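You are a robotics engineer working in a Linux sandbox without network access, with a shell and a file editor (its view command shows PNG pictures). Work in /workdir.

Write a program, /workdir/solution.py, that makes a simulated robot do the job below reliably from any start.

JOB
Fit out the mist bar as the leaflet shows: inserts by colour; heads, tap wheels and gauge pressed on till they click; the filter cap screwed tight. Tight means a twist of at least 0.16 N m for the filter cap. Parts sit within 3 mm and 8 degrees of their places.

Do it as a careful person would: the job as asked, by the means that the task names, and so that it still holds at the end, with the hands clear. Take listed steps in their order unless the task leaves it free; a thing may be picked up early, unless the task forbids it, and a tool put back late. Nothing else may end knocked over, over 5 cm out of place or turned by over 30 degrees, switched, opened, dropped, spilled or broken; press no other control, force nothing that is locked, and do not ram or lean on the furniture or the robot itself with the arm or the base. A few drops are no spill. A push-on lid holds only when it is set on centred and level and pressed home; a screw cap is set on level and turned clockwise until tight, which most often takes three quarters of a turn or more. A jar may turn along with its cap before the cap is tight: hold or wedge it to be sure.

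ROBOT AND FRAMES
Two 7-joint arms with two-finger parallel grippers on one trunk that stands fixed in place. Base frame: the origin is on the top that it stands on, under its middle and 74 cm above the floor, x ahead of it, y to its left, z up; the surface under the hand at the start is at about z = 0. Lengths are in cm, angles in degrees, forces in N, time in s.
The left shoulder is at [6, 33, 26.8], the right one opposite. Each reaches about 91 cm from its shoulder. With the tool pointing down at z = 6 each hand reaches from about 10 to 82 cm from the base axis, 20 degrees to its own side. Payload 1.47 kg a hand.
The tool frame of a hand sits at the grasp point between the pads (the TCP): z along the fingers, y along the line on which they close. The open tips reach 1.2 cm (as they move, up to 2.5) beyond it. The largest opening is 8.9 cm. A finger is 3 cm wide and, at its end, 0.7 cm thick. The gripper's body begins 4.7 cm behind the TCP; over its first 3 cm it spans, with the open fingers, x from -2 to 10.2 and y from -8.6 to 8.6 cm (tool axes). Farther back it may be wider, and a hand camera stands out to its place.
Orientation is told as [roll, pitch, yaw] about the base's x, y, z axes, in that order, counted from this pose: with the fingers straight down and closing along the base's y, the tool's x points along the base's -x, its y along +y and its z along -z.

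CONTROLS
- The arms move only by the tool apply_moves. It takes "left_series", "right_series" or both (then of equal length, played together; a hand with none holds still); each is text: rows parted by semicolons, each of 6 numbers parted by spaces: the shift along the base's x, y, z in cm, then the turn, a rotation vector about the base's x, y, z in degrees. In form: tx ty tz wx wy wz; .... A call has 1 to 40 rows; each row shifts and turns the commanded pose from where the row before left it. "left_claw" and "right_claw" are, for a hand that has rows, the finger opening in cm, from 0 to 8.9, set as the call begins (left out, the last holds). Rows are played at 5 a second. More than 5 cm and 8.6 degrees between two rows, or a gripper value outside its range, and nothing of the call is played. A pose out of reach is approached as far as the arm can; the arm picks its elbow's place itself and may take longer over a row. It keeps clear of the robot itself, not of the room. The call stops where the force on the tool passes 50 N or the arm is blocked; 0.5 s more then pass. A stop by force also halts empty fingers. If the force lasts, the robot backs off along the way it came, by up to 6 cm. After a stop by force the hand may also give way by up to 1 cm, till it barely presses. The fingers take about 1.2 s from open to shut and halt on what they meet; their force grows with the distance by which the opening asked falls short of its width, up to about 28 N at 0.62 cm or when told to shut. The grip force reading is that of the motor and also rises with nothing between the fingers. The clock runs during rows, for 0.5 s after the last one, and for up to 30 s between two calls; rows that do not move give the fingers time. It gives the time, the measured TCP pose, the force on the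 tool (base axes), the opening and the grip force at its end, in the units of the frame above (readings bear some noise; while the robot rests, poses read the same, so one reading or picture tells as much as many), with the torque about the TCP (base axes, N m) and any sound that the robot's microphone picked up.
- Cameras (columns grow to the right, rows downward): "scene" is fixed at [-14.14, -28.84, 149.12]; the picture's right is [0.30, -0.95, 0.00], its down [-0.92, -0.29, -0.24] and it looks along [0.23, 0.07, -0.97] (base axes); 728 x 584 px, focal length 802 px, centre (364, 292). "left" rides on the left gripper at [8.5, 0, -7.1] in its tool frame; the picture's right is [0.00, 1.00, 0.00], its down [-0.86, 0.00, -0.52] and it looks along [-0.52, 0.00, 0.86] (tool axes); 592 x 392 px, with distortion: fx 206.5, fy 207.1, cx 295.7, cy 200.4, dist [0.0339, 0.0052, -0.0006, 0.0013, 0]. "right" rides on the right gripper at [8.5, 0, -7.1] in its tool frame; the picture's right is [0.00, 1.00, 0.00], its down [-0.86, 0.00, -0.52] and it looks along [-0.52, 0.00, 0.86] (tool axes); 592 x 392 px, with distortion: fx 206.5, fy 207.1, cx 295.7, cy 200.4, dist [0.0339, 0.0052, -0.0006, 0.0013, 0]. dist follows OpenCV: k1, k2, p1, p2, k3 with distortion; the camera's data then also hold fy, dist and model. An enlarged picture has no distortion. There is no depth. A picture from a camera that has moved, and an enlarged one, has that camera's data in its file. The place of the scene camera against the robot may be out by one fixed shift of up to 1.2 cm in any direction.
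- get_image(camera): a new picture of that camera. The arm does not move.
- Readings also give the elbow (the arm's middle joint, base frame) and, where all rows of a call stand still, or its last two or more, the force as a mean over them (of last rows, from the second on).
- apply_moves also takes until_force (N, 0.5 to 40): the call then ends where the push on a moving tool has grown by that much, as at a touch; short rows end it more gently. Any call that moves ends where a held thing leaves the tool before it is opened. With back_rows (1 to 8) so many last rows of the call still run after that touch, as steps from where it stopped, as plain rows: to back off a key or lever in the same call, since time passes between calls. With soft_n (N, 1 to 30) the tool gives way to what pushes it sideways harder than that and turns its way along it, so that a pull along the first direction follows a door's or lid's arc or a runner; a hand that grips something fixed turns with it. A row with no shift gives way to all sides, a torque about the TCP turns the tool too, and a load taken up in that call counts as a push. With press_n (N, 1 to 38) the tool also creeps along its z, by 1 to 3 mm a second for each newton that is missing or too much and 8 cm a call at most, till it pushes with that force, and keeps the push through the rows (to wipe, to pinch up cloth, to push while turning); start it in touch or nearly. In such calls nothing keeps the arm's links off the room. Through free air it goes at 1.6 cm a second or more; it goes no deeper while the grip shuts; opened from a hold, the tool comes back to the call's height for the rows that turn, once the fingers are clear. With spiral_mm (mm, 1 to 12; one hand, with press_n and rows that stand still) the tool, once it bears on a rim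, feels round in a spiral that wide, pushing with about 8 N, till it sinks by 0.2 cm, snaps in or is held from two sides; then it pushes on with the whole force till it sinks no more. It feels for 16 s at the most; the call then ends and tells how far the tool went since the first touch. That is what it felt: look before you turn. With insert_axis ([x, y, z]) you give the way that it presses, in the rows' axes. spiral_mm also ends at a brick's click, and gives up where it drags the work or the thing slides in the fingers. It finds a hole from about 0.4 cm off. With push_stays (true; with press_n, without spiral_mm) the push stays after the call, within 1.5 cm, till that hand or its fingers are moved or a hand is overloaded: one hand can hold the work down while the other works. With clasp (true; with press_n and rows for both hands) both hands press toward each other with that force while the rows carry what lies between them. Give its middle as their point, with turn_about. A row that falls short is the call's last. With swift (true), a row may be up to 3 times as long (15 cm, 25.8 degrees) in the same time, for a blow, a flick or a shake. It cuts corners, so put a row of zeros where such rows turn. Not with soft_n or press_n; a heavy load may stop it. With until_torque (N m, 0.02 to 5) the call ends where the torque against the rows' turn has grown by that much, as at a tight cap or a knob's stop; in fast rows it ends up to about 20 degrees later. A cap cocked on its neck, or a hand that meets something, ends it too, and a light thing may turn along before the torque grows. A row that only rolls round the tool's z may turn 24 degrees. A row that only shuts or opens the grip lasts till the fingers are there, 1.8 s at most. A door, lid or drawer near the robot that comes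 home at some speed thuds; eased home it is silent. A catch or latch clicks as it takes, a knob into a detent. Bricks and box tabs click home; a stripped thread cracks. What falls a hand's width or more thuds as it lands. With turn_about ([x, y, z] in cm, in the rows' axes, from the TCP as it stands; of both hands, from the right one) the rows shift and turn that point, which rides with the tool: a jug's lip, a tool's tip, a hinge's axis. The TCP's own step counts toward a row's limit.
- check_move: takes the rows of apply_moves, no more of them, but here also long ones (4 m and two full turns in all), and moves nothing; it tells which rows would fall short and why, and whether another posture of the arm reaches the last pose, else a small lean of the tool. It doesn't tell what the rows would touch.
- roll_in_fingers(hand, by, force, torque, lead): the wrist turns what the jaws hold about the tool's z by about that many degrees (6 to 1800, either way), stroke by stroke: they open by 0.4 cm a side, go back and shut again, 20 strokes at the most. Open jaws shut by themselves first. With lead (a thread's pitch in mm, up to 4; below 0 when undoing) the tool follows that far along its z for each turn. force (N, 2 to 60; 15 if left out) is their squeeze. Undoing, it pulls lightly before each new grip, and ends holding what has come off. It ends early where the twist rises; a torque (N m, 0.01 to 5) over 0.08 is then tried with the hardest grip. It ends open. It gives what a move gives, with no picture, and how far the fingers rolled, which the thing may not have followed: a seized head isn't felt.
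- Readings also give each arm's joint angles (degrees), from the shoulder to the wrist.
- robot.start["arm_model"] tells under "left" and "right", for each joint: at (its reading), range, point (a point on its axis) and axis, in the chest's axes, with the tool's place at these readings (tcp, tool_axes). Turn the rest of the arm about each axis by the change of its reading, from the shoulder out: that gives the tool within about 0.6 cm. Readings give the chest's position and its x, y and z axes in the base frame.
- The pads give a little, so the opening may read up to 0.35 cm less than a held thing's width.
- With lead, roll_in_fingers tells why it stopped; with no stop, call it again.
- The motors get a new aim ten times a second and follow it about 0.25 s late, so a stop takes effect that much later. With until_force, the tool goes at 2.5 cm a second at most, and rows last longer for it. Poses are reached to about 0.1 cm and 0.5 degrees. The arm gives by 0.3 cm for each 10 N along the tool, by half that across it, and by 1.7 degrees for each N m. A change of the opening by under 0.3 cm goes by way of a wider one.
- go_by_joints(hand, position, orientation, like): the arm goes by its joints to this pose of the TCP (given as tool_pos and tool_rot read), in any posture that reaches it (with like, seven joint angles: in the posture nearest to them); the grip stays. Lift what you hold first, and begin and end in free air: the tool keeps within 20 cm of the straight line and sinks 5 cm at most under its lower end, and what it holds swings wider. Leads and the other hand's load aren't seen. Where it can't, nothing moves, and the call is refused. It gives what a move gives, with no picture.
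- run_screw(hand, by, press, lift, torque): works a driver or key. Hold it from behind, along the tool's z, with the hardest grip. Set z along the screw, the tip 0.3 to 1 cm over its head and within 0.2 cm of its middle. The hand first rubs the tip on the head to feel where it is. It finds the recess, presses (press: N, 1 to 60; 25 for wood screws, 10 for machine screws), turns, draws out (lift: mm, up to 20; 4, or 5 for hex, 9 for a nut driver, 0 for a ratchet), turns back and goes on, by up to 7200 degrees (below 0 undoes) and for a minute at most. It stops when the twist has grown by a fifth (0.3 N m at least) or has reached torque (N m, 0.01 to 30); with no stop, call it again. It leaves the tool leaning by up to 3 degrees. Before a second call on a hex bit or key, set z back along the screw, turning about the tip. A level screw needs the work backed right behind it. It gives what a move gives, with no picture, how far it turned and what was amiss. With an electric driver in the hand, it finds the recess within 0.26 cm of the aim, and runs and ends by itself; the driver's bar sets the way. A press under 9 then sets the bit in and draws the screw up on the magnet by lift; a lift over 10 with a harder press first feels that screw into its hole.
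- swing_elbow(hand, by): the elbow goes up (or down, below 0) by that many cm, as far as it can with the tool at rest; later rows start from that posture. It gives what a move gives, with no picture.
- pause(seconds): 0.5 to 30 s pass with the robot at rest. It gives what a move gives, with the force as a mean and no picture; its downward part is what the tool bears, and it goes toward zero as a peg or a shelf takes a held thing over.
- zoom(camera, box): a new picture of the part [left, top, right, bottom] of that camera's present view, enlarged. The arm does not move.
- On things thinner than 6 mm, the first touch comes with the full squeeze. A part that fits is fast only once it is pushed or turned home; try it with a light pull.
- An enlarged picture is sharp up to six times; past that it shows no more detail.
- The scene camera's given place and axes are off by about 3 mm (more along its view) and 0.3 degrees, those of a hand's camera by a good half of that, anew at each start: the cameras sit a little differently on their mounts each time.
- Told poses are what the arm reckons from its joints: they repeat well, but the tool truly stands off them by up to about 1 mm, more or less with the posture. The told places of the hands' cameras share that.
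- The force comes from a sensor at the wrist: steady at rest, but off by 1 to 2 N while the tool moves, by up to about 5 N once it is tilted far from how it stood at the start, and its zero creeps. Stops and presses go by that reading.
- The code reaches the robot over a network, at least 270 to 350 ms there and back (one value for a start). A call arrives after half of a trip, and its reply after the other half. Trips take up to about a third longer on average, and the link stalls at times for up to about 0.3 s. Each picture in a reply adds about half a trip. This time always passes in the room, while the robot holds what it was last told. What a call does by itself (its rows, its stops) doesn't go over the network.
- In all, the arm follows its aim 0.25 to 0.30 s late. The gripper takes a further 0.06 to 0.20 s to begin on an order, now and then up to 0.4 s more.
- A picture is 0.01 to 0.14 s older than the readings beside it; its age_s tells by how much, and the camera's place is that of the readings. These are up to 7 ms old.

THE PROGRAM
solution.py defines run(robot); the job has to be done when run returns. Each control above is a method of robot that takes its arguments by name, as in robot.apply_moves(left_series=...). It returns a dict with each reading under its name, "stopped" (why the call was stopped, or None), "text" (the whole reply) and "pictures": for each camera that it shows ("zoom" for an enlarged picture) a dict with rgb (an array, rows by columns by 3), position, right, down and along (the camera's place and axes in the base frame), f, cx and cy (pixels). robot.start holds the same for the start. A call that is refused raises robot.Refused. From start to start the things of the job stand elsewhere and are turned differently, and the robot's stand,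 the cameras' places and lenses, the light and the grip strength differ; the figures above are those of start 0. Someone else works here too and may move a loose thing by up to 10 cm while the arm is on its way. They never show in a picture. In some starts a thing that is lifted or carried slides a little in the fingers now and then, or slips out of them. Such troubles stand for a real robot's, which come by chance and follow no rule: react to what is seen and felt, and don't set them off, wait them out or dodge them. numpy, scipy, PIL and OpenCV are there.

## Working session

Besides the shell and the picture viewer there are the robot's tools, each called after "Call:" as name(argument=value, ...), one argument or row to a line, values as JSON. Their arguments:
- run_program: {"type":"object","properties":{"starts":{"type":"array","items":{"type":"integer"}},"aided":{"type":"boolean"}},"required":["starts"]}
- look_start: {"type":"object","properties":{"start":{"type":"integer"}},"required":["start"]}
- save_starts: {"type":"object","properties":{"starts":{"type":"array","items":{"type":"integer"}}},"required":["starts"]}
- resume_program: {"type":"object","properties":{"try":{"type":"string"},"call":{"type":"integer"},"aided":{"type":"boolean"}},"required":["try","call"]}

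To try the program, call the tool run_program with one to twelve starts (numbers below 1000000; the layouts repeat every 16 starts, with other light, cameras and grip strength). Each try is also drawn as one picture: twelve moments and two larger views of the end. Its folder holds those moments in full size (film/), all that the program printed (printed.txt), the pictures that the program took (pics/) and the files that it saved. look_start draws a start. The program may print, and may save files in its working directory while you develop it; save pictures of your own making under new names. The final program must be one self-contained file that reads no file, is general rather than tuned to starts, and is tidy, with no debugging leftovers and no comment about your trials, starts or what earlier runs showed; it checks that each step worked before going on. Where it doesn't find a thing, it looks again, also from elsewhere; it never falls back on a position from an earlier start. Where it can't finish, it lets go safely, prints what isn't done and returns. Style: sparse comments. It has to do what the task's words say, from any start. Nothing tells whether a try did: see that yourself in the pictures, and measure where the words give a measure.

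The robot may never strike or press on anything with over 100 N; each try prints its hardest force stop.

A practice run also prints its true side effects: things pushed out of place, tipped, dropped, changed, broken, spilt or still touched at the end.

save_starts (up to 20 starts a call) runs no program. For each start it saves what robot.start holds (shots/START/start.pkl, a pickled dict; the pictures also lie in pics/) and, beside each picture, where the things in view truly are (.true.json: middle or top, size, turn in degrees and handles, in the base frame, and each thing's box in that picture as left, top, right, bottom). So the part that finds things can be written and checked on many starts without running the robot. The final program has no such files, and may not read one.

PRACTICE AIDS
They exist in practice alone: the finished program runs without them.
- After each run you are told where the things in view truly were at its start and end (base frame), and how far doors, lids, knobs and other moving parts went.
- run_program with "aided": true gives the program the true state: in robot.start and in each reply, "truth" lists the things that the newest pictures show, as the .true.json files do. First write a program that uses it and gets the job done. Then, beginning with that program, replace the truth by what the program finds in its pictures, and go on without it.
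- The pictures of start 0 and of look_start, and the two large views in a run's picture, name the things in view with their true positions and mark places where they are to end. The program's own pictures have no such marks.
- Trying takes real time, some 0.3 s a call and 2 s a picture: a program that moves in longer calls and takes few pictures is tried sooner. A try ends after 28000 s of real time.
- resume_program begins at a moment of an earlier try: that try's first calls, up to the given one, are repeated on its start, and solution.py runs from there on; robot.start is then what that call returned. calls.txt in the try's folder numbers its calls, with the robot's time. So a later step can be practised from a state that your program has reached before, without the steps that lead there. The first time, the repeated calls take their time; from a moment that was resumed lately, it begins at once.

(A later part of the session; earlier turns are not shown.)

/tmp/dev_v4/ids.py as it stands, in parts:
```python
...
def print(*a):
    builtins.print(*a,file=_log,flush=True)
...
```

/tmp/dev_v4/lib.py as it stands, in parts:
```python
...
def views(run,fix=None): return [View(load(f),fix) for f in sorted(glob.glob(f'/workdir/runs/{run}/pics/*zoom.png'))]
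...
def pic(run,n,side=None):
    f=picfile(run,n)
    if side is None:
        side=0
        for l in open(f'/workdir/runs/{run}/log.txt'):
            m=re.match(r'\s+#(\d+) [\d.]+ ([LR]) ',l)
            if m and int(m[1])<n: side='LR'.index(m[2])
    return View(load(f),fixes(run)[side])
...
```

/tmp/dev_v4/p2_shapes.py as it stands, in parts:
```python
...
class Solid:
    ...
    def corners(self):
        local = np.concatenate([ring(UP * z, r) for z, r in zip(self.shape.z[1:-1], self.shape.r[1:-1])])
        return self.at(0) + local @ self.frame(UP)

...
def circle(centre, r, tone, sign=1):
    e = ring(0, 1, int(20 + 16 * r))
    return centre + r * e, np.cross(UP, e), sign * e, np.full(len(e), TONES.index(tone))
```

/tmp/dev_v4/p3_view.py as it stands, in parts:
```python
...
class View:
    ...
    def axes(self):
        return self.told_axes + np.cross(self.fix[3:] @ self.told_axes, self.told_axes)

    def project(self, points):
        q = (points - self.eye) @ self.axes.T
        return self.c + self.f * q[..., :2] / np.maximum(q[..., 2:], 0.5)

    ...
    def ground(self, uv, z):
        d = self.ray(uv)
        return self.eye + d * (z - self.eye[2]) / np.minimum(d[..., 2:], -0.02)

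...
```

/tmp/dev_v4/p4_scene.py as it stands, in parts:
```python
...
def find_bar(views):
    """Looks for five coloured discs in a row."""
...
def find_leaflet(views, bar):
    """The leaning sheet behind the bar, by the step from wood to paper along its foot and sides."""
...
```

```bash
cd /workdir && sed -n 358,412p runs/019_start34/log.txt | cut -c1-215; echo ......; sed -n 484,520p runs/019_start34/log.txt | cut -c1-215
```

```text
  #289 486.7 R [44.14 -1.60 12.15 269.20 0.00] F[0.1, -0.3, 0.3] g2.79 j[21, 13, 20, 120, -6]  ['head pan, tilt: [12.0, 65.0]']
  #290 pic
fit_bar [<bar [44.27 3.06] -0.73> 0.91] [-0.18 -0.09 0.23 0.01 0.01 0.10]
in_fingers <head [44.14 -1.59 10.66] l0.1 h-1 s0.00> -> <head [44.16 -1.59 10.61] l0.1 h27 s0.85>
measure_held <head [0.01 0.03 1.54] l179.9 h2 s0.85> tilt 0.1
  #291 488.9 R [44.18 -1.37 10.82 269.20 0.00] F[0.0, 0.0, 0.4] g2.79 j[21, 15, 19, 120, -7] {'until_force': 6} ['head pan, tilt: [12.0, 65.0]']
  #292 491.9 R [44.16 -1.30 8.12 269.20 0.00] F[-1.5, -1.2, 4.9] g2.79 j[22, 18, 19, 122, -9] {'until_force': 7} ['head pan, tilt: [12.0, 65.0]']
  #293 492.9 R [44.15 -1.30 8.12 269.10 -0.10] F[0.8, -1.9, -0.4] g2.79 j[22, 18, 19, 122, -9]  ['head pan, tilt: [12.0, 65.0]']
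  #294 495.3 R [44.18 -1.03 7.37 269.80 0.40] F[-4.7, -3.6, 14.3] g2.79 j[21, 19, 19, 122, -9] {'until_force': 17} ['head pan, tilt: [12.0, 65.0]']
  #295 496.4 R [44.18 -1.03 7.37 269.70 0.30] F[0.7, -2.8, -1.1] g2.79 j[22, 19, 19, 121, -9]  ['head pan, tilt: [12.0, 65.0]']
  #296 pic
in_fingers <head [44.20 -1.01 5.83] l0.3 h-51 s0.85> -> <head [44.25 -1.05 6.10] l7.3 h88 s0.89>
measure_held <head [-0.02 0.07 1.26] l172.4 h0 s0.89> tilt 7.6
  #297 499.4 R [44.20 -1.04 7.48 269.70 0.20] F[-0.1, -0.1, 0.5] g3.71 j[22, 19, 19, 121, -9] {'right_claw': 3.69} ['head pan, tilt: [12.0, 65.0]']
  #298 500.7 R [44.18 -1.02 13.09 269.70 0.30] F[0.2, -0.1, 0.2] g3.71 j[20, 13, 20, 119, -6]  ['head pan, tilt: [12.0, 65.0]']
  #299 502.7 R [44.16 -1.04 12.95 269.70 0.20] F[0.0, -0.2, 0.5] g0.00 j[20, 13, 20, 119, -6] {'right_claw': 0.0} ['head pan, tilt: [12.0, 65.0]']
  #300 506.4 R [44.47 -0.79 11.21 269.60 0.10] F[-2.1, -3.4, 20.0] g0.00 j[21, 15, 20, 120, -8] {'until_force': 26} ['head pan, tilt: [12.0, 65.0]']
  #301 507.4 R [44.47 -0.80 11.22 269.50 -0.20] F[-2.3, -3.4, 5.5] g0.00 j[21, 15, 20, 119, -7]  ['head pan, tilt: [12.0, 65.0]']
press  R <head y-4.4> 26 -> 0.38
  #302 509.3 R [44.48 -0.75 11.40 269.50 -0.20] F[-0.3, -0.2, 0.5] g3.81 j[21, 15, 20, 119, -7] {'right_claw': 3.8} ['head pan, tilt: [12.0, 65.0]']
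  #303 511.9 R [44.43 -0.75 7.46 269.60 0.20] F[-0.1, -0.2, 0.5] g3.81 j[21, 20, 19, 120, -9] {'until_force': 4} ['head pan, tilt: [12.0, 65.0]']
  #304 513.9 R [44.23 -0.73 7.43 269.70 0.20] F[-3.5, -0.5, 1.2] g2.79 j[21, 19, 19, 121, -9] {'right_claw': 0.0} ['head pan, tilt: [12.0, 65.0]']
retake  R <head y-4.4> 0.38 -> None
!! the head does not go down to its seat
  #306 517.9 R [41.63 -18.52 6.24 262.00 0.00] F[0.0, -0.3, 0.5] g2.79 j[10, 2, 12, 146, -1]  ['head pan, tilt: [12.0, 65.0]']
  #307 pic
in_fingers <head [41.63 -18.52 4.84] l0.2 h172 s0.00> -> <head [41.63 -18.89 4.86] l1.4 h89 s0.97>
measure_held <head [-0.37 0.05 1.38] l178.6 h1 s0.97> tilt 1.4
  #308 521.7 R [41.71 -18.18 5.00 262.09 1.30] F[0.1, -0.1, 1.0] g2.79 j[10, 4, 12, 147, 0] {'until_force': 2.5} ['head pan, tilt: [12.0, 65.0]', 'stopped in row 11 (right hand): the force on the tool changed by as 
  #309 523.9 R [41.71 -18.18 5.00 262.09 1.30] F[0.0, -0.3, 0.6] g4.22 j[10, 4, 12, 147, 0] {'right_claw': 4.1899999999999995} ['head pan, tilt: [12.0, 65.0]']
  #311 527.3 R [40.19 -24.00 18.40 255.20 0.40] F[-0.1, 0.0, 0.5] g4.22 j[6, -20, 8, 144, 4]  ['head pan, tilt: [12.0, 65.0]']
  #312 pic
locate <head [41.71 -18.54 3.35] l0.2 h-121 s0.78> 1 -> <head [41.71 -18.50 3.60] l0.0 h-124 s0.97>
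examine  R <head [41.72 -18.52 3.61] l0.3 h146 s1.00> 255.00 False -> [<head [41.71 -18.50 3.60] l0.0 h-124 s0.97> []]
  #314 531.8 R [41.74 -18.44 10.30 255.20 -0.20] F[-0.1, 0.0, 0.5] g4.39 j[9, -4, 13, 144, 2] {'right_claw': 4.400005556329513} ['head pan, tilt: [12.0, 65.0]']
  #315 pic
locate <head [41.71 -18.50 3.60] l0.0 h-124 s0.97> 2 -> <head [41.70 -18.50 3.60] l0.0 h84 s0.94>
  #316 537.0 R [41.63 -18.51 5.01 254.70 0.00] F[-0.1, -0.2, 0.6] g4.39 j[9, 4, 13, 147, -2] {'until_force': 4} ['head pan, tilt: [12.0, 65.0]']
  #317 539.3 R [41.64 -18.51 5.02 254.70 0.10] F[0.0, -0.1, 0.7] g2.75 j[9, 4, 13, 147, -2] {'right_claw': 0.0} ['head pan, tilt: [12.0, 65.0]']
pick  <head [41.71 -18.50 3.60] l0.0 h-124 s0.97> <head y-4.4> [] -> <right [41.70 -18.50 5.00 255.00 0.00] gap4.4 fin0 e0 room2.42 held[0.00 0.00 1.40]>
  #319 543.0 R [44.15 -1.55 12.14 269.50 -0.20] F[-0.1, -0.1, 0.4] g2.75 j[18, 13, 22, 120, -7]  ['head pan, tilt: [12.0, 65.0]']
  #320 pic
fit_bar [<bar [44.25 3.08] -0.73> 0.94] [-0.18 -0.11 0.25 0.01 0.01 0.11]
in_fingers <head [44.16 -1.54 10.72] l0.3 h135 s0.00> -> <head [44.17 -1.57 10.68] l0.3 h128 s0.94>
measure_held <head [-0.02 0.02 1.46] l179.9 h-5 s0.94> tilt 0.1
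  #321 545.1 R [44.17 -1.30 10.73 268.90 0.30] F[0.0, -0.2, 0.4] g2.75 j[19, 15, 22, 121, -8] {'until_force': 6} ['head pan, tilt: [12.0, 65.0]']
  #322 548.2 R [44.19 -1.29 8.06 269.40 -0.30] F[-1.1, -0.9, 4.2] g2.75 j[20, 18, 21, 121, -10] {'until_force': 7} ['head pan, tilt: [12.0, 65.0]']
  #323 550.6 R [44.19 -1.29 6.92 269.30 0.20] F[1.5, 2.0, -2.8] g2.75 j[20, 20, 21, 122, -10] {'until_force': 17} ['head pan, tilt: [12.0, 65.0]', 'heard: snap', 'stopped in row 8 (right hand): the force on the tool
  #324 553.2 R [44.19 -1.29 6.92 269.30 0.20] F[0.0, -0.2, 0.5] g3.67 j[19, 20, 21, 122, -10] {'right_claw': 3.65} ['head pan, tilt: [12.0, 65.0]']
fit  R <head y-4.4> -> True
  #326 558.3 R [30.00 -54.00 32.14 225.00 -0.10] F[0.1, -0.2, 0.4] g3.67 j[-21, -33, -15, 130, -8]  ['head pan, tilt: [12.0, 65.0]']
  #328 561.2 L [24.60 7.19 17.86 60.60 -0.10] F[-0.2, -0.7, 0.5] g3.33 j[37, -28, 16, 151, 9]  ['head pan, tilt: [12.0, 65.0]']
  #329 pic
locate <head [21.60 2.11 2.61] l0.4 h-142 s0.79> 1 -> <head [21.59 2.09 2.70] l0.0 h140 s0.87>
examine  L <head [21.77 2.18 3.10] l0.5 h-165 s0.76> 60.00 False -> [<head [21.59 2.09 2.70] l0.0 h140 s0.87> []]
......
  #386 666.2 R [44.31 12.15 7.09 269.40 0.30] F[-4.4, -3.5, 13.6] g2.75 j[25, 37, 30, 97, -23] {'until_force': 17} ['head pan, tilt: [12.0, 65.0]']
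  #387 667.2 R [44.30 12.15 7.05 269.30 0.20] F[-0.7, -1.4, 3.2] g2.75 j[25, 37, 29, 97, -23]  ['head pan, tilt: [12.0, 65.0]']
  #388 pic
in_fingers <head [44.33 12.08 5.66] l0.4 h-159 s0.86> -> <head [44.36 12.09 5.98] l6.0 h93 s0.90>
measure_held <head [-0.07 0.06 1.07] l173.8 h-0 s0.90> tilt 6.2
  #389 670.4 R [44.32 12.16 6.94 269.30 0.20] F[0.0, -0.3, 0.3] g3.67 j[25, 38, 29, 97, -23] {'right_claw': 3.65} ['head pan, tilt: [12.0, 65.0]']
  #390 671.6 R [44.38 12.20 13.08 269.30 0.10] F[-0.3, -0.2, 0.3] g3.67 j[24, 33, 32, 94, -19]  ['head pan, tilt: [12.0, 65.0]']
  #391 673.6 R [44.33 12.19 13.10 269.30 0.10] F[0.0, -0.2, 0.2] g0.00 j[24, 33, 32, 94, -19] {'right_claw': 0.0} ['head pan, tilt: [12.0, 65.0]']
  #392 677.3 R [44.54 12.35 11.09 269.30 0.30] F[-2.0, -4.0, 16.7] g0.00 j[24, 34, 31, 95, -20] {'until_force': 26} ['head pan, tilt: [12.0, 65.0]']
  #393 678.3 R [44.54 12.33 11.09 269.30 0.00] F[-1.8, -2.8, 4.4] g0.00 j[25, 35, 31, 94, -20]  ['head pan, tilt: [12.0, 65.0]']
press  R <head y8.8> 26 -> 0.25
  #394 680.1 R [44.61 12.39 11.36 269.30 0.00] F[-0.1, -0.2, 0.3] g3.81 j[25, 35, 31, 94, -20] {'right_claw': 3.8} ['head pan, tilt: [12.0, 65.0]']
  #395 682.9 R [44.59 12.35 7.26 269.30 0.00] F[-0.1, -0.4, 0.5] g3.81 j[26, 38, 29, 95, -22] {'until_force': 4} ['head pan, tilt: [12.0, 65.0]']
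  #396 685.0 R [44.36 12.40 7.29 269.50 -0.00] F[-3.4, -1.2, 1.5] g2.75 j[26, 38, 29, 95, -22] {'right_claw': 0.0} ['head pan, tilt: [12.0, 65.0]']
retake  R <head y8.8> 0.25 -> None
!! the head does not go down to its seat
  #398 688.2 R [29.65 24.91 6.18 277.70 -0.40] F[0.1, -0.3, 0.3] g2.72 j[45, 45, 31, 86, -26]  ['head pan, tilt: [12.0, 65.0]']
  #399 pic
in_fingers <head [29.66 24.90 4.78] l0.5 h135 s0.00> -> <head [29.75 24.71 4.91] l0.5 h139 s0.80>
measure_held <head [-0.20 0.07 1.27] l179.9 h-78 s0.80> tilt 0.0
  #400 693.1 R [29.63 25.18 4.17 277.60 0.10] F[-0.2, -0.1, 0.7] g2.72 j[45, 47, 30, 86, -27] {'until_force': 2.5} ['head pan, tilt: [12.0, 65.0]', 'stopped in row 15 (right hand): the force on the tool changed by a
  #401 695.3 R [29.62 25.17 4.16 277.60 0.10] F[-0.2, -0.2, 0.6] g4.15 j[45, 47, 30, 86, -27] {'right_claw': 4.12} ['head pan, tilt: [12.0, 65.0]']
  #403 702.0 R [29.98 -53.95 32.05 225.50 0.10] F[0.3, -0.5, 0.4] g4.15 j[-31, -32, -8, 130, -4]  ['head pan, tilt: [12.0, 65.0]']
  #405 704.3 L [28.26 30.53 17.61 104.90 0.00] F[-0.3, -0.3, 0.6] g3.64 j[6, -52, 0, 166, 0]  ['head pan, tilt: [12.0, 65.0]']
  #406 pic
locate <head [29.65 24.65 2.66] l0.1 h-138 s0.82> 1 -> <head [29.65 24.64 2.70] l0.0 h-137 s0.89>
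examine  L <head [29.73 24.99 2.90] l0.3 h-154 s1.00> 105.00 False -> [<head [29.65 24.64 2.70] l0.0 h-137 s0.89> []]
  #408 709.1 L [29.66 24.63 9.48 105.00 0.10] F[0.0, -0.5, 0.6] g4.35 j[13, -32, 8, 170, 7] {'left_claw': 4.400000844957598} ['head pan, tilt: [12.0, 65.0]']
  #409 pic
locate <head [29.65 24.64 2.70] l0.0 h-137 s0.89> 2 -> <head [29.66 24.64 2.70] l0.0 h-83 s0.93>
  #410 714.2 L [29.65 24.63 4.09 105.00 0.10] F[-0.4, -0.4, 0.6] g4.35 j[12, -19, 9, 173, 7] {'until_force': 4} ['head pan, tilt: [12.0, 65.0]']
  #411 716.3 L [29.65 24.63 4.09 105.00 0.10] F[-0.3, -0.6, 0.9] g2.75 j[13, -19, 9, 173, 7] {'left_claw': 0.0} ['head pan, tilt: [12.0, 65.0]']
pick  <head [29.65 24.64 2.70] l0.0 h-137 s0.89> <head y8.8> [] -> <left [29.66 24.64 4.10 105.00 0.00] gap4.4 fin0 e0 room2.64 held[0.00 0.00 1.40]>
  #413 719.2 L [44.28 11.69 12.07 89.30 -0.20] F[-0.1, -0.4, 0.4] g2.75 j[14, 3, 15, 133, -1]  ['head pan, tilt: [12.0, 65.0]']
  #414 pic
fit_bar [<bar [44.13 2.81] -0.87> 0.85] [0.11 -0.09 -0.13 -0.04 -0.11 -0.06]
in_fingers <head [44.28 11.70 10.68] l0.2 h-91 s0.00> -> <head [44.22 11.64 10.63] l0.2 h-91 s0.78>
```

```bash
cd /workdir && f(){ sed -n $2,$3p runs/019_start$1/log.txt | sed "s/\['head pan, tilt: \[[^]]*\]'\]//; s/j\[[^]]*\]//" | cut -c1-185; echo .....; }; f 44 352 372; f 44 458 485; f 32 490 508; f 32 575 598
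```

```text
fit  L <head y0.0> -> True
  #285 524.2 L [29.95 53.89 32.00 135.10 -0.40] F[0.6, 0.2, -0.1] g3.67   
  #287 528.4 R [59.91 -21.35 18.50 90.03 -15.20] F[-0.3, 1.0, -0.5] g3.67   
  #288 pic
locate <head [60.04 -22.95 2.78] l0.4 h-69 s0.72> 1 -> <head [60.04 -22.91 2.70] l0.0 h-54 s0.91>
examine  R <head [60.01 -22.87 2.83] l0.4 h-171 s0.77> 90.00 False -> [<head [60.04 -22.91 2.70] l0.0 h-54 s0.91> []]
  #290 535.4 R [60.09 -22.83 9.42 90.30 0.20] F[-0.7, 0.5, -0.8] g3.23  {'right_claw': 3.3000098804295224} 
  #291 pic
locate <head [60.04 -22.91 2.70] l0.0 h-54 s0.91> 2 -> <head [60.07 -22.91 2.70] l0.0 h-60 s0.89>
  #292 539.1 R [60.04 -22.92 7.76 89.90 -0.40] F[-0.5, 0.8, -1.0] g3.23  {'until_force': 4} ['stopped in row 7 (right hand): the force on the tool changed by as much as was asked; the c
!! the fingers did not get down around the head
  #294 545.8 R [13.52 -22.22 18.50 284.97 -24.40] F[-0.3, 0.5, -1.0] g3.26   
  #295 pic
locate <head [13.56 -23.29 2.73] l0.7 h97 s0.79> 1 -> <head [13.57 -23.32 2.70] l0.0 h91 s0.83>
examine  R <head [13.66 -23.37 2.79] l0.2 h51 s0.77> 285.00 False -> [<head [13.57 -23.32 2.70] l0.0 h91 s0.83> []]
  #297 550.1 R [13.23 -22.17 9.38 284.97 -25.50] F[-0.5, 0.6, -0.7] g4.35  {'right_claw': 4.400011853504239} 
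  #298 pic
locate <head [13.57 -23.32 2.70] l0.0 h91 s0.83> 2 -> <head [13.57 -23.34 2.70] l0.0 h92 s0.87>
  #299 555.4 R [13.23 -22.22 3.82 285.04 -25.10] F[-0.6, 0.5, -0.5] g4.35  {'until_force': 4} 
  #300 557.5 R [13.23 -22.22 3.83 285.04 -25.10] F[-0.8, 0.5, -0.6] g2.75  {'right_claw': 0.0} 
pick  <head [13.57 -23.32 2.70] l0.0 h91 s0.83> <head y4.4> [] -> <right [13.26 -22.20 3.81 285.00 -25.00] gap4.4 fin-25 e0 room1.58 held[-0.60 0.00 1.50]>
.....
  #370 692.8 L [38.11 18.11 8.26 94.30 -0.00] F[0.2, -0.4, -0.8] g3.57  {'until_force': 6} 
  #371 695.1 L [38.08 18.02 6.81 94.20 -0.20] F[0.6, 0.0, -0.5] g3.57  {'until_force': 7} 
  #372 697.2 L [38.14 18.07 6.53 94.30 0.00] F[0.5, 0.6, 0.2] g3.57  {'until_force': 17} ['heard: snap', 'stopped in row 6 (left hand): the force on the tool changed by as much as was a
  #373 699.5 L [38.13 18.07 6.52 94.30 0.00] F[0.6, 0.1, -0.3] g4.52  {'left_claw': 4.47} 
fit  L <gauge y13.8> -> True
  #375 703.6 L [29.96 54.03 31.99 134.90 0.20] F[0.4, 0.1, 0.1] g4.52   
  #377 707.9 R [69.97 -28.73 25.41 270.07 19.80] F[-0.2, 1.2, -0.7] g3.67   
  #378 pic
locate <screen [69.87 -15.75 1.79] l89.9 h91 s0.51> 1 -> <screen [70.07 -15.66 1.20] l90.0 h1 s0.21>
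!! the screen is not where it should be
  #380 712.8 R [70.05 -28.14 21.72 270.07 20.20] F[-0.4, 1.1, -0.6] g3.67   
  #381 pic
glance  [69.87 -15.75 1.79] -> None
  #383 715.9 R [70.00 -28.27 21.72 270.03 20.20] F[-0.5, 1.3, -0.7] g3.67   
  #384 pic
glance  [69.87 -15.75 1.79] 0 -> None
  #386 719.4 R [54.07 -24.79 24.03 269.61 6.90] F[-0.6, 0.6, -0.4] g3.67   
  #387 pic
glance  [54.00 -17.54 0.00] 0 -> None
  #389 722.9 R [54.12 -8.83 23.93 270.08 6.80] F[-0.4, 0.9, -0.8] g3.67   
  #390 pic
glance  [54.00 -1.54 0.00] 0 -> None
  #392 726.9 R [54.17 -40.75 23.96 270.12 7.00] F[-0.6, 0.8, -0.6] g3.67   
  #393 pic
glance  [54.00 -33.54 0.00] 0 -> None
  #395 730.3 R [29.97 -53.99 31.98 225.20 0.20] F[-0.6, 1.1, -1.0] g3.67   
  #397 733.6 L [54.15 21.84 23.98 90.09 6.90] F[0.9, 0.0, -0.3] g4.52   
  #398 pic
.....
  #405 735.5 R [29.97 -54.04 31.97 225.00 0.10] F[0.3, -0.1, 0.0] g3.69   
  #406 741.4 R [29.97 -54.04 31.95 225.00 0.20] F[0.6, -0.3, -0.1] g3.69  {'hand': 'right', 'position': [29.97, -54.04, 31.97], 'orientation': [0.1, 0.1, -135.0], 'like': [-41, -31, 0, 
  #408 744.5 L [19.60 19.12 16.13 75.10 -0.40] F[-0.6, 0.7, -0.2] g3.25   
  #409 pic
locate <gauge [18.11 13.63 1.60] l0.1 h75 s0.96> 1 -> <gauge [18.12 13.66 1.35] l0.0 h-108 s1.00>
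examine  L <gauge [18.23 13.71 1.36] l0.8 h-156 s0.92> 75.00 False -> [<gauge [18.12 13.66 1.35] l0.0 h-108 s1.00> []]
  #411 748.8 L [18.09 13.72 6.78 75.10 0.10] F[-0.7, 0.5, -0.1] g5.17  {'left_claw': 5.20000034732494} 
  #412 pic
locate <gauge [18.12 13.66 1.35] l0.0 h-108 s1.00> 2 -> <gauge [18.11 13.65 1.35] l0.0 h-116 s0.93>
  #413 752.8 L [18.12 13.54 3.54 75.00 0.20] F[-0.6, 0.7, -0.2] g5.17  {'until_force': 4} 
  #414 754.9 L [18.12 13.55 3.54 74.80 0.20] F[-0.4, 0.4, 0.2] g3.59  {'left_claw': 0.0} 
pick  <gauge [18.12 13.66 1.35] l0.0 h-108 s1.00> <gauge y13.8> [] -> <left [18.11 13.65 3.54 75.00 0.00] gap5.2 fin0 e0 room7.72 held[0.00 0.00 2.19]>
  #416 758.2 L [39.46 -0.76 9.64 83.00 -0.10] F[-0.8, 0.7, -0.8] g3.59   
  #417 pic
fit_bar [<bar [39.82 -14.60] -6.95> 0.93] [0.05 -0.05 0.06 -0.07 -0.08 0.13]
in_fingers <gauge [39.48 -0.66 7.45] l0.2 h-160 s0.00> -> <gauge [39.48 -1.34 7.92] l17.7 h-98 s0.97>
measure_held <gauge [0.58 -0.09 1.72] l162.4 h-0 s0.97> tilt 17.6
!! the gauge has turned in the fingers
  #419 762.4 L [22.52 -0.99 4.98 54.56 17.70] F[-0.5, 0.3, -0.8] g3.59   
.....
  #474 867.2 L [39.97 4.71 9.67 83.10 0.20] F[-0.7, 0.8, -0.1] g0.00  {'until_force': 3} ['stopped in row 11 (left hand): the force on the tool changed by as much as was asked; the comm
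press  L <screen y19.2> 3 -> 0.03
fit  L <screen y19.2> -> True
  #476 870.6 L [51.41 26.60 16.94 105.10 0.00] F[-0.8, 0.5, -0.3] g0.00   
  #477 pic
locate <cap [53.22 21.22 1.65] l0.8 h109 s0.85> 1 -> <cap [53.22 21.22 1.60] l0.0 h96 s0.76>
hollowness None
hollowness 0.01
examine  L <cap [52.95 21.17 2.14] l0.9 h-26 s0.92> 105.00 False -> [<cap [53.22 21.22 1.60] l0.0 h96 s0.76> []]
  #479 874.5 L [53.23 21.08 7.17 105.00 -0.40] F[-1.0, 0.4, -0.4] g6.48  {'left_claw': 6.520006524175512} 
  #480 pic
locate <cap [53.22 21.22 1.60] l0.0 h96 s0.76> 2 -> <cap [52.96 21.14 2.07] l14.3 h-1 s0.93>
!! the cap does not rest as it seemed to
  #482 878.5 L [47.35 21.22 16.90 179.20 0.10] F[-0.2, 0.7, -0.2] g6.48   
  #483 pic
locate <cap [53.24 21.14 1.99] l0.4 h-10 s1.00> 1 -> <cap [53.20 21.14 1.60] l0.0 h-6 s1.00>
  #485 883.6 L [49.47 20.51 18.90 9.25 -30.00] F[-0.7, 0.7, -0.6] g6.48   
  #486 pic
  #488 887.7 L [56.97 20.73 18.77 174.40 -30.00] F[-0.5, 0.4, -0.5] g6.48   
  #489 pic
locate <cap [53.20 21.14 1.60] l0.0 h-6 s1.00> 3 -> <cap [53.00 21.15 2.10] l14.6 h2 s0.94>
hollowness None
hollowness -0.25
examine  L <cap [52.96 21.14 2.07] l14.3 h-1 s0.93> 179.40 True -> [<cap [53.00 21.15 2.10] l14.6 h2 s0.94> [  ]]
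.....
```

```bash
cd /workdir && cat dev/show.py dev/lib.py | head -70; grep -n "^survey" runs/019_start44/log.txt | cut -c1-1500; grep -n "60\.[0-9]* -22" runs/019_start44/log.txt | cut -c1-220 | tail -12; cd dev; python3 show.py 019_start44 288 291
```

```text
from lib import *
import sys
mont([picfile(sys.argv[1],int(n)) for n in sys.argv[2:]],3 if len(sys.argv)>4 else 2,520,344)
import glob,json,os
exec(''.join(open(f).read() for f in sorted(glob.glob('/workdir/dev/p[1-8]_*.py'))))
from util import load
from mont import mont
from truth import truth
def views(run,fix=None): return [View(load(f),fix) for f in sorted(glob.glob(f'/workdir/runs/{run}/pics/*zoom.png'))]
import re
def picfile(run,n):
    ns=[int(m[1]) for l in open(f'/workdir/runs/{run}/log.txt') for m in [re.match(r'\s+#(\d+) pic',l)] if m]
    return sorted(glob.glob(f'/workdir/runs/{run}/pics/*zoom.png'),key=lambda f:int(os.path.basename(f).split('_')[0]))[ns.index(n)]
def fixes(run):
    l=[l for l in open(f'/workdir/runs/{run}/log.txt') if l.startswith('survey')][0]
    return [np.array(x.split(),float)/[1,1,1,57,57,57] for x in re.search(r'\[\[(.*?)\] \[(.*?)\]\]\s*$',l).groups()]
def pic(run,n,side=None):
    f=picfile(run,n)
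    if side is None:
        side=0
        for l in open(f'/workdir/runs/{run}/log.txt'):
            m=re.match(r'\s+#(\d+) [\d.]+ ([LR]) ',l)
            if m and int(m[1])<n: side='LR'.index(m[2])
    return View(load(f),fixes(run)[side])
def draw(view,solids,up=1):
    im=cv2.resize(view.rgb[...,::-1].clip(0,255).astype('u1'),None,fx=up,fy=up,interpolation=cv2.INTER_CUBIC)
    for s,c in zip(solids,[(0,0,255),(0,255,0),(255,0,255),(255,255,0)]*9):
        for u,v in (view.project(s.edges(view.eye)[0] if isinstance(s,Solid) else s.edges()[0])+.5)*up: cv2.circle(im,(int(u),int(v)),1,c,-1) if up>1 else cv2.circle(im,(int(u),int(v)),0,c,-1)
    return im
36:survey <bar [41.13 4.46] 4.15> [<gauge [36.30 59.80 1.45] l0.4 h-103 s0.97> <red [7.52 -11.82 1.87] l0.2 h-82 s0.96> <red [33.23 -21.59 2.53] l0.9 h-80 s0.94> <yellow [22.49 -10.64 1.57] l0.7 h27 s0.92> <wheel [18.28 32.41 0.91] l0.0 h73 s0.92> <wheel [26.66 40.37 1.73] l0.1 h-75 s0.91> <wheel [31.72 37.68 1.76] l0.2 h28 s0.89> <cap [10.91 44.03 1.64] l0.2 h9 s0.88> <wheel [26.76 54.43 0.99] l0.0 h1 s0.87> <wheel [27.94 22.41 1.10] l0.0 h-6 s0.82> <head [15.56 -13.77 2.76] l0.1 h-57 s0.78> <head [60.01 -22.87 2.83] l0.4 h-171 s0.77> <head [13.66 -23.37 2.79] l0.2 h51 s0.77> <head [48.14 -19.30 3.63] l0.3 h27 s0.72> <blue [27.54 -25.64 2.39] l0.1 h-167 s0.71> <head [23.92 3.66 2.49] l0.6 h161 s0.70> <blue [33.33 -13.41 2.40] l0.4 h81 s0.69>] [[0.01 -0.09 -0.25 -0.11 -0.08 -0.16] [-0.07 0.06 -0.20 0.18 0.08 -0.02]]
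36:survey <bar [41.13 4.46] 4.15> [<gauge [36.30 59.80 1.45] l0.4 h-103 s0.97> <red [7.52 -11.82 1.87] l0.2 h-82 s0.96> <red [33.23 -21.59 2.53] l0.9 h-80 s0.94> <yellow [22.49 -10.64 1.57] l0.7 h27 s0.92> <wheel [18.28 
356:locate <head [60.04 -22.95 2.78] l0.4 h-69 s0.72> 1 -> <head [60.04 -22.91 2.70] l0.0 h-54 s0.91>
357:examine  R <head [60.01 -22.87 2.83] l0.4 h-171 s0.77> 90.00 False -> [<head [60.04 -22.91 2.70] l0.0 h-54 s0.91> []]
358:  #290 535.4 R [60.09 -22.83 9.42 90.30 0.20] F[-0.7, 0.5, -0.8] g3.23 j[6, 25, 5, 108, -3] {'right_claw': 3.3000098804295224} 
360:locate <head [60.04 -22.91 2.70] l0.0 h-54 s0.91> 2 -> <head [60.07 -22.91 2.70] l0.0 h-60 s0.89>
361:  #292 539.1 R [60.04 -22.92 7.76 89.90 -0.40] F[-0.5, 0.8, -1.0] g3.23 j[6, 26, 5, 109, -2] {'until_force': 4} ['stopped in row 7 (right hand): the force on the tool changed by as much as was asked; the commanded po
402:locate <head [60.07 -22.91 2.70] l0.0 h-60 s0.89> 1 -> <head [60.08 -22.91 2.70] l0.0 h114 s0.87>
407:locate <head [60.08 -22.91 2.70] l0.0 h114 s0.87> 3 -> <head [60.07 -22.90 2.70] l0.0 h129 s0.90>
408:examine  R <head [60.07 -22.91 2.70] l0.0 h-60 s0.89> 120.00 True -> [<head [60.07 -22.90 2.70] l0.0 h129 s0.90> [  ]]
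411:locate <head [60.07 -22.90 2.70] l0.0 h129 s0.90> 4 -> <head [60.08 -22.90 2.70] l0.0 h-83 s0.92>
414:pick  <head [60.07 -22.90 2.70] l0.0 h129 s0.90> <head y8.8> [  ] -> <right [60.80 -24.13 3.77 120.00 -15.00] gap4.4 fin-15 e0 room1.50 held[-1.10 0.00 1.40]>
```

View /tmp/m.png

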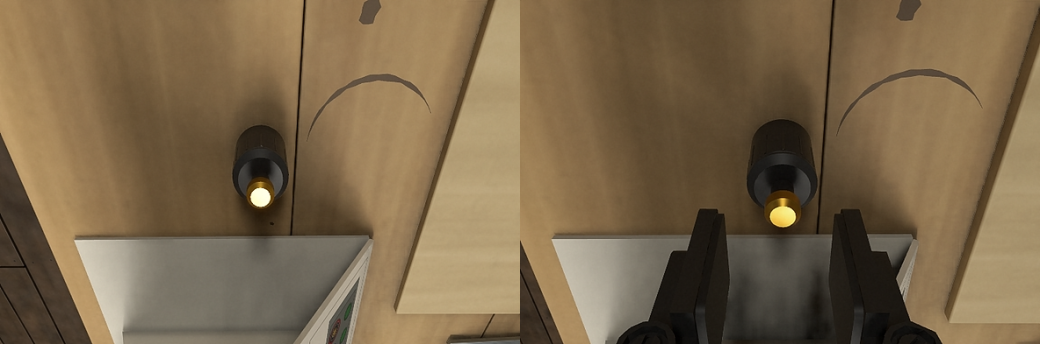

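View /workdir/runs/019_start44/film.png

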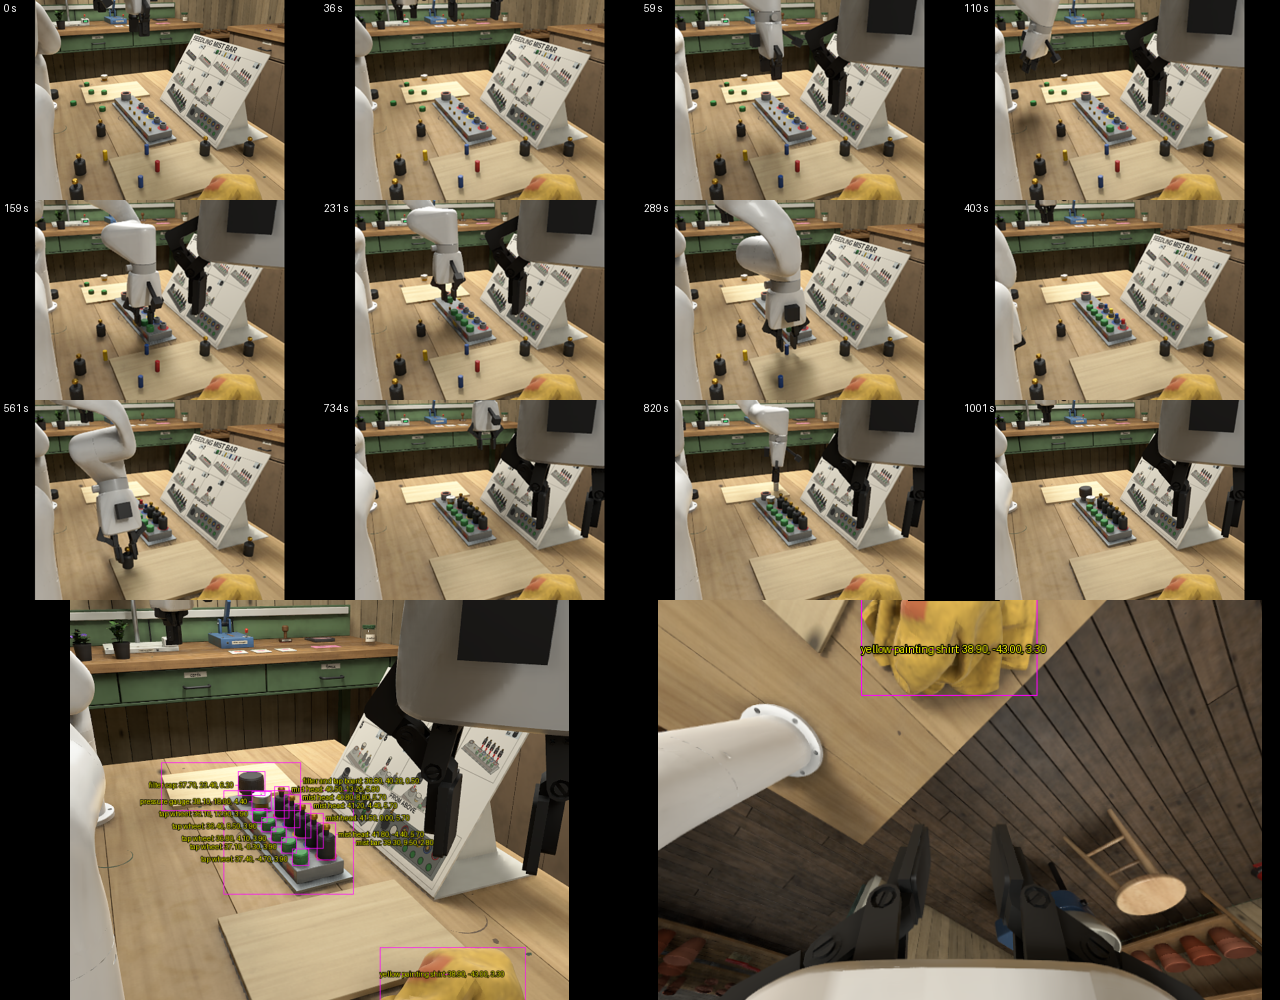

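```bash
cd /workdir/dev && cat t_leaf.py | head -30; cat > t_lf2.py <<'E'
from lib import *
import sys
run=sys.argv[1]
V=views(run)[:8]
bar=find_bar(V); L=find_leaflet(V,bar)
print(bar.origin,bar.yaw); print(L[0].corners.round(2))
ims=[]
for n in sys.argv[2:]:
    v=pic(run,int(n)); im=v.rgb[...,::-1].clip(0,255).astype('u1').copy()
    c=L[0].corners
    for i in range(8):
        for j in range(i):
            if (i//4==j//4 and (i-j) in(1,3)) or i-j==4:
                pts=np.linspace(c[i],c[j],200); pts=pts[(pts-v.eye)@v.axes[2]>2]
                for u,w in v.project(pts): cv2.circle(im,(int(u),int(w)),1,(0,0,255),-1)
    ims.append(im)
    print([v.ground(np.array(p)*v.size/[520,344],0.2).round(1) for p in ((76,238),(372,238))])
cv2.imwrite('/tmp/m.png',np.hstack(ims))
E
python3 t_lf2.py 019_start44 288 378
```

```text
from lib import *
from scipy.optimize import minimize
ims=[]
for k in range(8):
    V=views(f'010_start{k}'); V=[V[i] for i in (2,3,8,9)]
    W=[View(load(f)) for f in glob.glob(f'../runs/010_start{k}/pics/000_[lr]*.png')]
    b=[t for t in truth(k) if 'bar' in t['name']][0]; bx,by=b['centre'][:2]
    def pts(p,U,S):
        return np.array([p[0],by,0])+U[...,None]*heading(p[1]+90)+S[...,None]*(heading(p[1])*np.sin(np.radians(p[2]))+UP*np.cos(np.radians(p[2])))
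    def samp(v,P,blur=0):
        uv=v.project(P).astype('f4'); return cv2.remap(v.rgb,uv[...,0],uv[...,1],cv2.INTER_LINEAR),v.inside(uv,2)
    U,S=np.meshgrid(np.arange(-15,15,.2),np.arange(1,12,.2))
    def cost(p):
        I=[samp(v,pts(p,U,S)) for v in V]; c=0;n=0
        for (a,m),(b_,q) in itertools.combinations(I,2):
            m=m&q
            if m.sum()>500: c+=np.corrcoef(a[m][:,1],b_[m][:,1])[0,1]*m.sum(); n+=m.sum()
        return -c/(n+2000)
    best=min(([x,y,l] for x in np.arange(bx+7,bx+16,1.) for y in (-10,-5,0,5,10) for l in (20,30)),key=cost)
    r=minimize(cost,best,method='Nelder-Mead',options=dict(maxfev=200,initial_simplex=np.array(best)+np.r_[np.zeros((1,3)),np.diag([.5,2,4])])); print(k,b['centre'],b['yaw']+90,r.x.round(2),round(r.fun,2))
    U,S=np.meshgrid(np.arange(30,-30,-.125),np.arange(40,-3,-.125)); o=np.zeros(U.shape+(3,),'f4')
    for v in W+V:
        a,m=samp(v,pts(r.x,U,S)); o[m]=a[m]
    o=o[...,::-1].astype('u1').copy()
    for g in range(-30,31,10): cv2.line(o,(240-8*g,0),(240-8*g,999),(0,0,255)); cv2.line(o,(0,320-8*g),(999,320-8*g),(0,0,255))
    ims.append(o)
mont(ims,4,480,344)
[40.97212982  4.56432319  0.        ] 4.079056225725523
[[ 51.8   24.37  -1.  ]
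 [ 51.8   24.37   0.4 ]
 [ 67.    24.66  26.3 ]
 [ 68.    24.68  -1.  ]
 [ 52.6  -18.02  -1.  ]
 [ 52.6  -18.02   0.4 ]
 [ 67.8  -17.73  26.3 ]
 [ 68.8  -17.72  -1.  ]]
[array([ 71.9, -17.6,   0.2]), array([ 52.8, -17.6,   0.2])]
[array([ 54.5, -20.9,   0.2]), array([ 79.3, -20.8,   0.2])]
```

View /tmp/m.png

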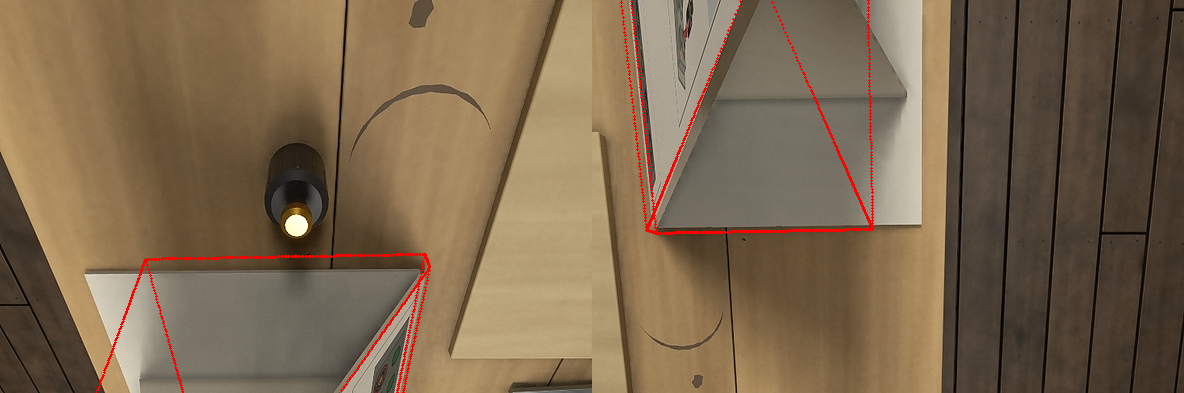

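```bash
cd /workdir && cat dev/e11.py | head -60; head -c 3500 runs/018_start14/printed.txt; echo; grep -n "yellow \[12" -A14 runs/019_start46/log.txt | grep -v "^36:" | cut -c1-200 | sed -n 16,50p
```

```text
def run(robot):
    import time, re
    job = Job(robot); L, R = job.arms
    def short(t): return ' / '.join(l for l in t.split('\n') if l and not l.startswith(('left_', 'right_', 'left j', 'right j', 'chest', 'clock')))[:330]
    def check(arm, rows, tag):
        t = time.time(); r = robot.check_move(**{f"{arm.name}_series": series(rows[:40])}); print(tag, len(rows), f'{time.time()-t:.1f}s', short(r['text'])); return r['text']
    for arm in job.arms:
        arm.play(arm.rows([np.r_[arm.position[:2], 36, arm.pose[3:]]], 4, 8))
    for arm in job.arms: job.park(arm)
    for like in ([139, 31, -170, 131, 0, 80, -86], [-41, -31, 0, 131, 0, 80, -86]):
        try:
            L.call("go_by_joints", hand="left", position=L.position.tolist(), orientation=L.reading("tool_rot").tolist(), like=like)
            print(L.state['clock'], L.pose.round(1), L.reading("joint angles"), L.reading("elbow"), short(L.state['text']))
        except Stuck as e: print('refused', e)
    R.grip(2.2)
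    for tilt, twist, z in ((-30, 180, 3.6), (-32, 150, 3.6), (45, 14, 3.6), (60, 14, 3.0), (72, 14, 2.6), (60, 40, 3.0)):
        P = [np.r_[(R.base + r * heading(10))[:2], z, 10 + twist, tilt] for r in np.r_[24, 20, 16, np.arange(13, 8, -0.2)]]
        rows = R.rows([np.r_[P[0][:2], 20, P[0][3:]], P[0]], 40, 120); n = len(rows)
        rows += [np.r_[b[:3] - a[:3], 0, 0, 0] for a, b in zip(P, P[1:])]
        t = robot.check_move(right_series=series(rows))['text']; m = re.search(r'row ([\d, ]+) \(row \d+: (.*?);', t)
        bad = set(map(int, m[1].split(','))) if m else set(); p = P[max([i for i in range(len(P)) if n + i not in bad], default=0)]
        pts, mg = hand_points(2.2); w = p[:3] + pts @ attitude(*p[3:]).T; d = np.linalg.norm((w - R.base)[:, :2], axis=1); k = d.argmin()
        print(tilt, twist, 'r', round(flat(p, R.base), 1), 'hand', d[k].round(2), 'z', w[k, 2].round(1), m and m[2])
    g = np.array([16.39, 30.76, 3.15, 165, -30])
    L.go(*job.route(L, L.pose, g + [0, 0, 2.6, 0, 0], 4, None), gap=4); L.feel(g, force=4); L.grip(0)
    print(L.pose.round(1), L.gap, L.reading("joint angles"))
    up = g + [0, 0, 7.85, 0, 0]; out = up + [6, -1.3, 0, 0, 0]; far = np.array([30, 45, 11, 200, -30.])
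    check(L, L.rows([up], 25, 60), 'up'); check(L, L.rows([up], 1, 18), 'up fine'); check(L, L.rows([out], 7, 18), 'diag')
    check(L, L.rows([up, far], 25, 60), 'up far'); check(L, L.rows([up, far], 7, 18), 'up far fine'); check(L, L.rows([out, far], 7, 18), 'diag far fine')
    check(L, L.rows([out, far, np.array([40, -10, 11, 90, 0.])], 7, 18), 'long')
    L.play(L.rows([up], 7, 18, rest=1), swift=True); print(L.pose.round(1), L.reading("joint angles"), short(L.state['text']))
12.2 [ 29.9  54.   32.  135.4   0.3] [ 126.4   32.  -171.   130.6    5.1   81.1  -91.3] [ 0.11 23.59 54.39] 
17.2 [ 29.9  54.   32.  135.3   0.5] [-4.020e+01 -3.150e+01 -1.200e+00  1.307e+02 -1.000e-01  8.080e+01
 -8.590e+01] [-2.31 26.1  54.49] 
-30 180 r 10.0 hand 7.52 z 2.2 the arm would meet the robot's body
-32 150 r 10.8 hand 7.65 z 2.3 the arm would meet the robot's body
45 14 r 10.8 hand 7.61 z 15.6 the arm would meet the robot's body
60 14 r 11.0 hand 7.79 z 3.0 the arm would meet the robot's body
72 14 r 11.2 hand 8.06 z 3.2 the arm would meet the robot's body
60 40 r 11.4 hand 8.01 z 3.0 the arm would meet the robot's body
[ 16.4  30.7   3.2 164.9 -30.1] 2.35 [-20.2 -24.4  41.8 174.3  18.7  57.1 -15.3]
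up 1 0.8s left hand would fall short: row 1 (row 1: the arm would meet the robot's body; short by 6.6 cm and 0.0 degrees; another posture of the arm reaches the last pose)
up fine 8 1.0s left hand would fall short: row 2, 3, 4, 5, 6, 7, 8 (row 2: the arm would meet the robot's body; short by 0.7 cm and 0.0 degrees; another posture of the arm reaches the last pose)
diag 2 0.8s every row is in reach
up far 2 1.8s left hand would fall short: row 1 (row 1: the arm would meet the robot's body; short by 6.6 cm and 0.0 degrees; another posture of the arm reaches the last pose)
up far fine 6 0.8s left hand would fall short: row 1, 2 (row 1: the arm would meet the robot's body; short by 2.7 cm and 0.0 degrees; another posture of the arm reaches the last pose)
diag far fine 5 0.9s every row is in reach
long 17 0.8s every row is in reach
[ 16.4  30.7   4.3 164.9 -30.1] [-18.8 -28.5  40.2 174.   19.2  61.5 -16.2] left hand out of reach, approached as far as the arm can: row 1 (row 1: the arm would meet the robot's body; short by 2.7 cm and 0.0 degrees)

236:locate <yellow [12.42 -27.07 1.70] l0.3 h19 s0.98> 1 -> <yellow [12.34 -27.16 1.50] l0.0 h-34 s1.00>
237:examine  R <yellow [12.45 -27.22 1.61] l0.7 h38 s0.96> 225.00 False -> [<yellow [12.34 -27.16 1.50] l0.0 h-34 s1.00> []]
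238-  #199 337.1 R [13.63 -25.87 7.03 224.81 -25.20] F[0.4, -0.3, 0.1] g2.81 j[22, -43, 29, 177, 18] {'right_claw': 2.800001742310879} 
239-  #200 pic
240:locate <yellow [12.34 -27.16 1.50] l0.0 h-34 s1.00> 2 -> <yellow [12.36 -27.15 1.50] l0.0 h138 s1.00>
241-  #201 341.1 R [13.78 -25.76 3.73 224.77 -25.20] F[0.3, -0.3, -0.1] g2.81 j[22, -32, 29, 178, 18] {'until_force': 4} 
242-  #202 343.1 R [13.78 -25.77 3.73 224.77 -25.20] F[0.1, -0.5, 0.0] g1.19 j[22, -32, 29, 178, 18] {'right_claw': 0.0} 
243:pick  <yellow [12.34 -27.16 1.50] l0.0 h-34 s1.00> <yellow y0.0> [] -> <right [13.71 -25.80 3.70 225.00 -25.00] gap2.8 fin-25 e1 room0.49 held[-0.80 0.00 2.80]>
244-  #204 346.6 R [18.39 -9.23 5.79 242.74 -24.50] F[0.4, -0.3, 0.2] g1.19 j[22, 0, 41, 148, 0]  
245-  #205 pic
246-in_fingers <yellow [17.50 -10.97 3.54] l0.5 h-128 s0.00> -> <yellow [17.44 -10.94 3.55] l0.5 h-127 s0.97>
247-measure_held <yellow [-0.85 -0.07 2.85] l155.0 h180 s0.97> tilt -25.0
248-  #206 350.7 R [18.54 -9.27 3.71 242.14 -25.10] F[0.1, -0.6, 1.0] g1.19 j[22, 5, 40, 148, -4] {'until_force': 2.5} ['stopped in row 14 (right hand): the force on the tool changed by as much as was
249-  #207 352.9 R [18.55 -9.27 3.70 242.14 -25.10] F[0.5, -0.5, 0.3] g2.57 j[22, 5, 40, 148, -4] {'right_claw': 2.59} 
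250-  #209 356.9 R [20.40 -15.97 16.24 300.10 0.20] F[-0.4, -0.4, 0.4] g2.57 j[40, -52, 9, 167, 8]  
251-  #210 pic
252-locate <yellow [17.53 -10.96 1.75] l0.2 h163 s0.90> 1 -> <yellow [17.65 -11.06 1.69] l6.8 h143 s0.98>
253-examine  R <yellow [17.56 -10.99 1.49] l0.1 h102 s1.00> 300.00 False -> [<yellow [17.65 -11.06 1.69] l6.8 h143 s0.98> []]
254-  #212 360.9 R [17.40 -10.87 7.28 322.79 -7.00] F[0.0, -0.5, 0.3] g2.75 j[48, -28, 23, 171, 6] {'right_claw': 2.800000115482365} 
255-  #213 pic
256-locate <yellow [17.65 -11.06 1.69] l6.8 h143 s0.98> 2 -> <yellow [17.55 -11.00 1.50] l0.0 h-83 s0.86>
257-  #214 365.5 R [17.62 -10.98 4.42 330.10 0.10] F[-0.1, -0.1, 0.1] g2.75 j[52, -20, 13, 173, 10] {'until_force': 4} 
```

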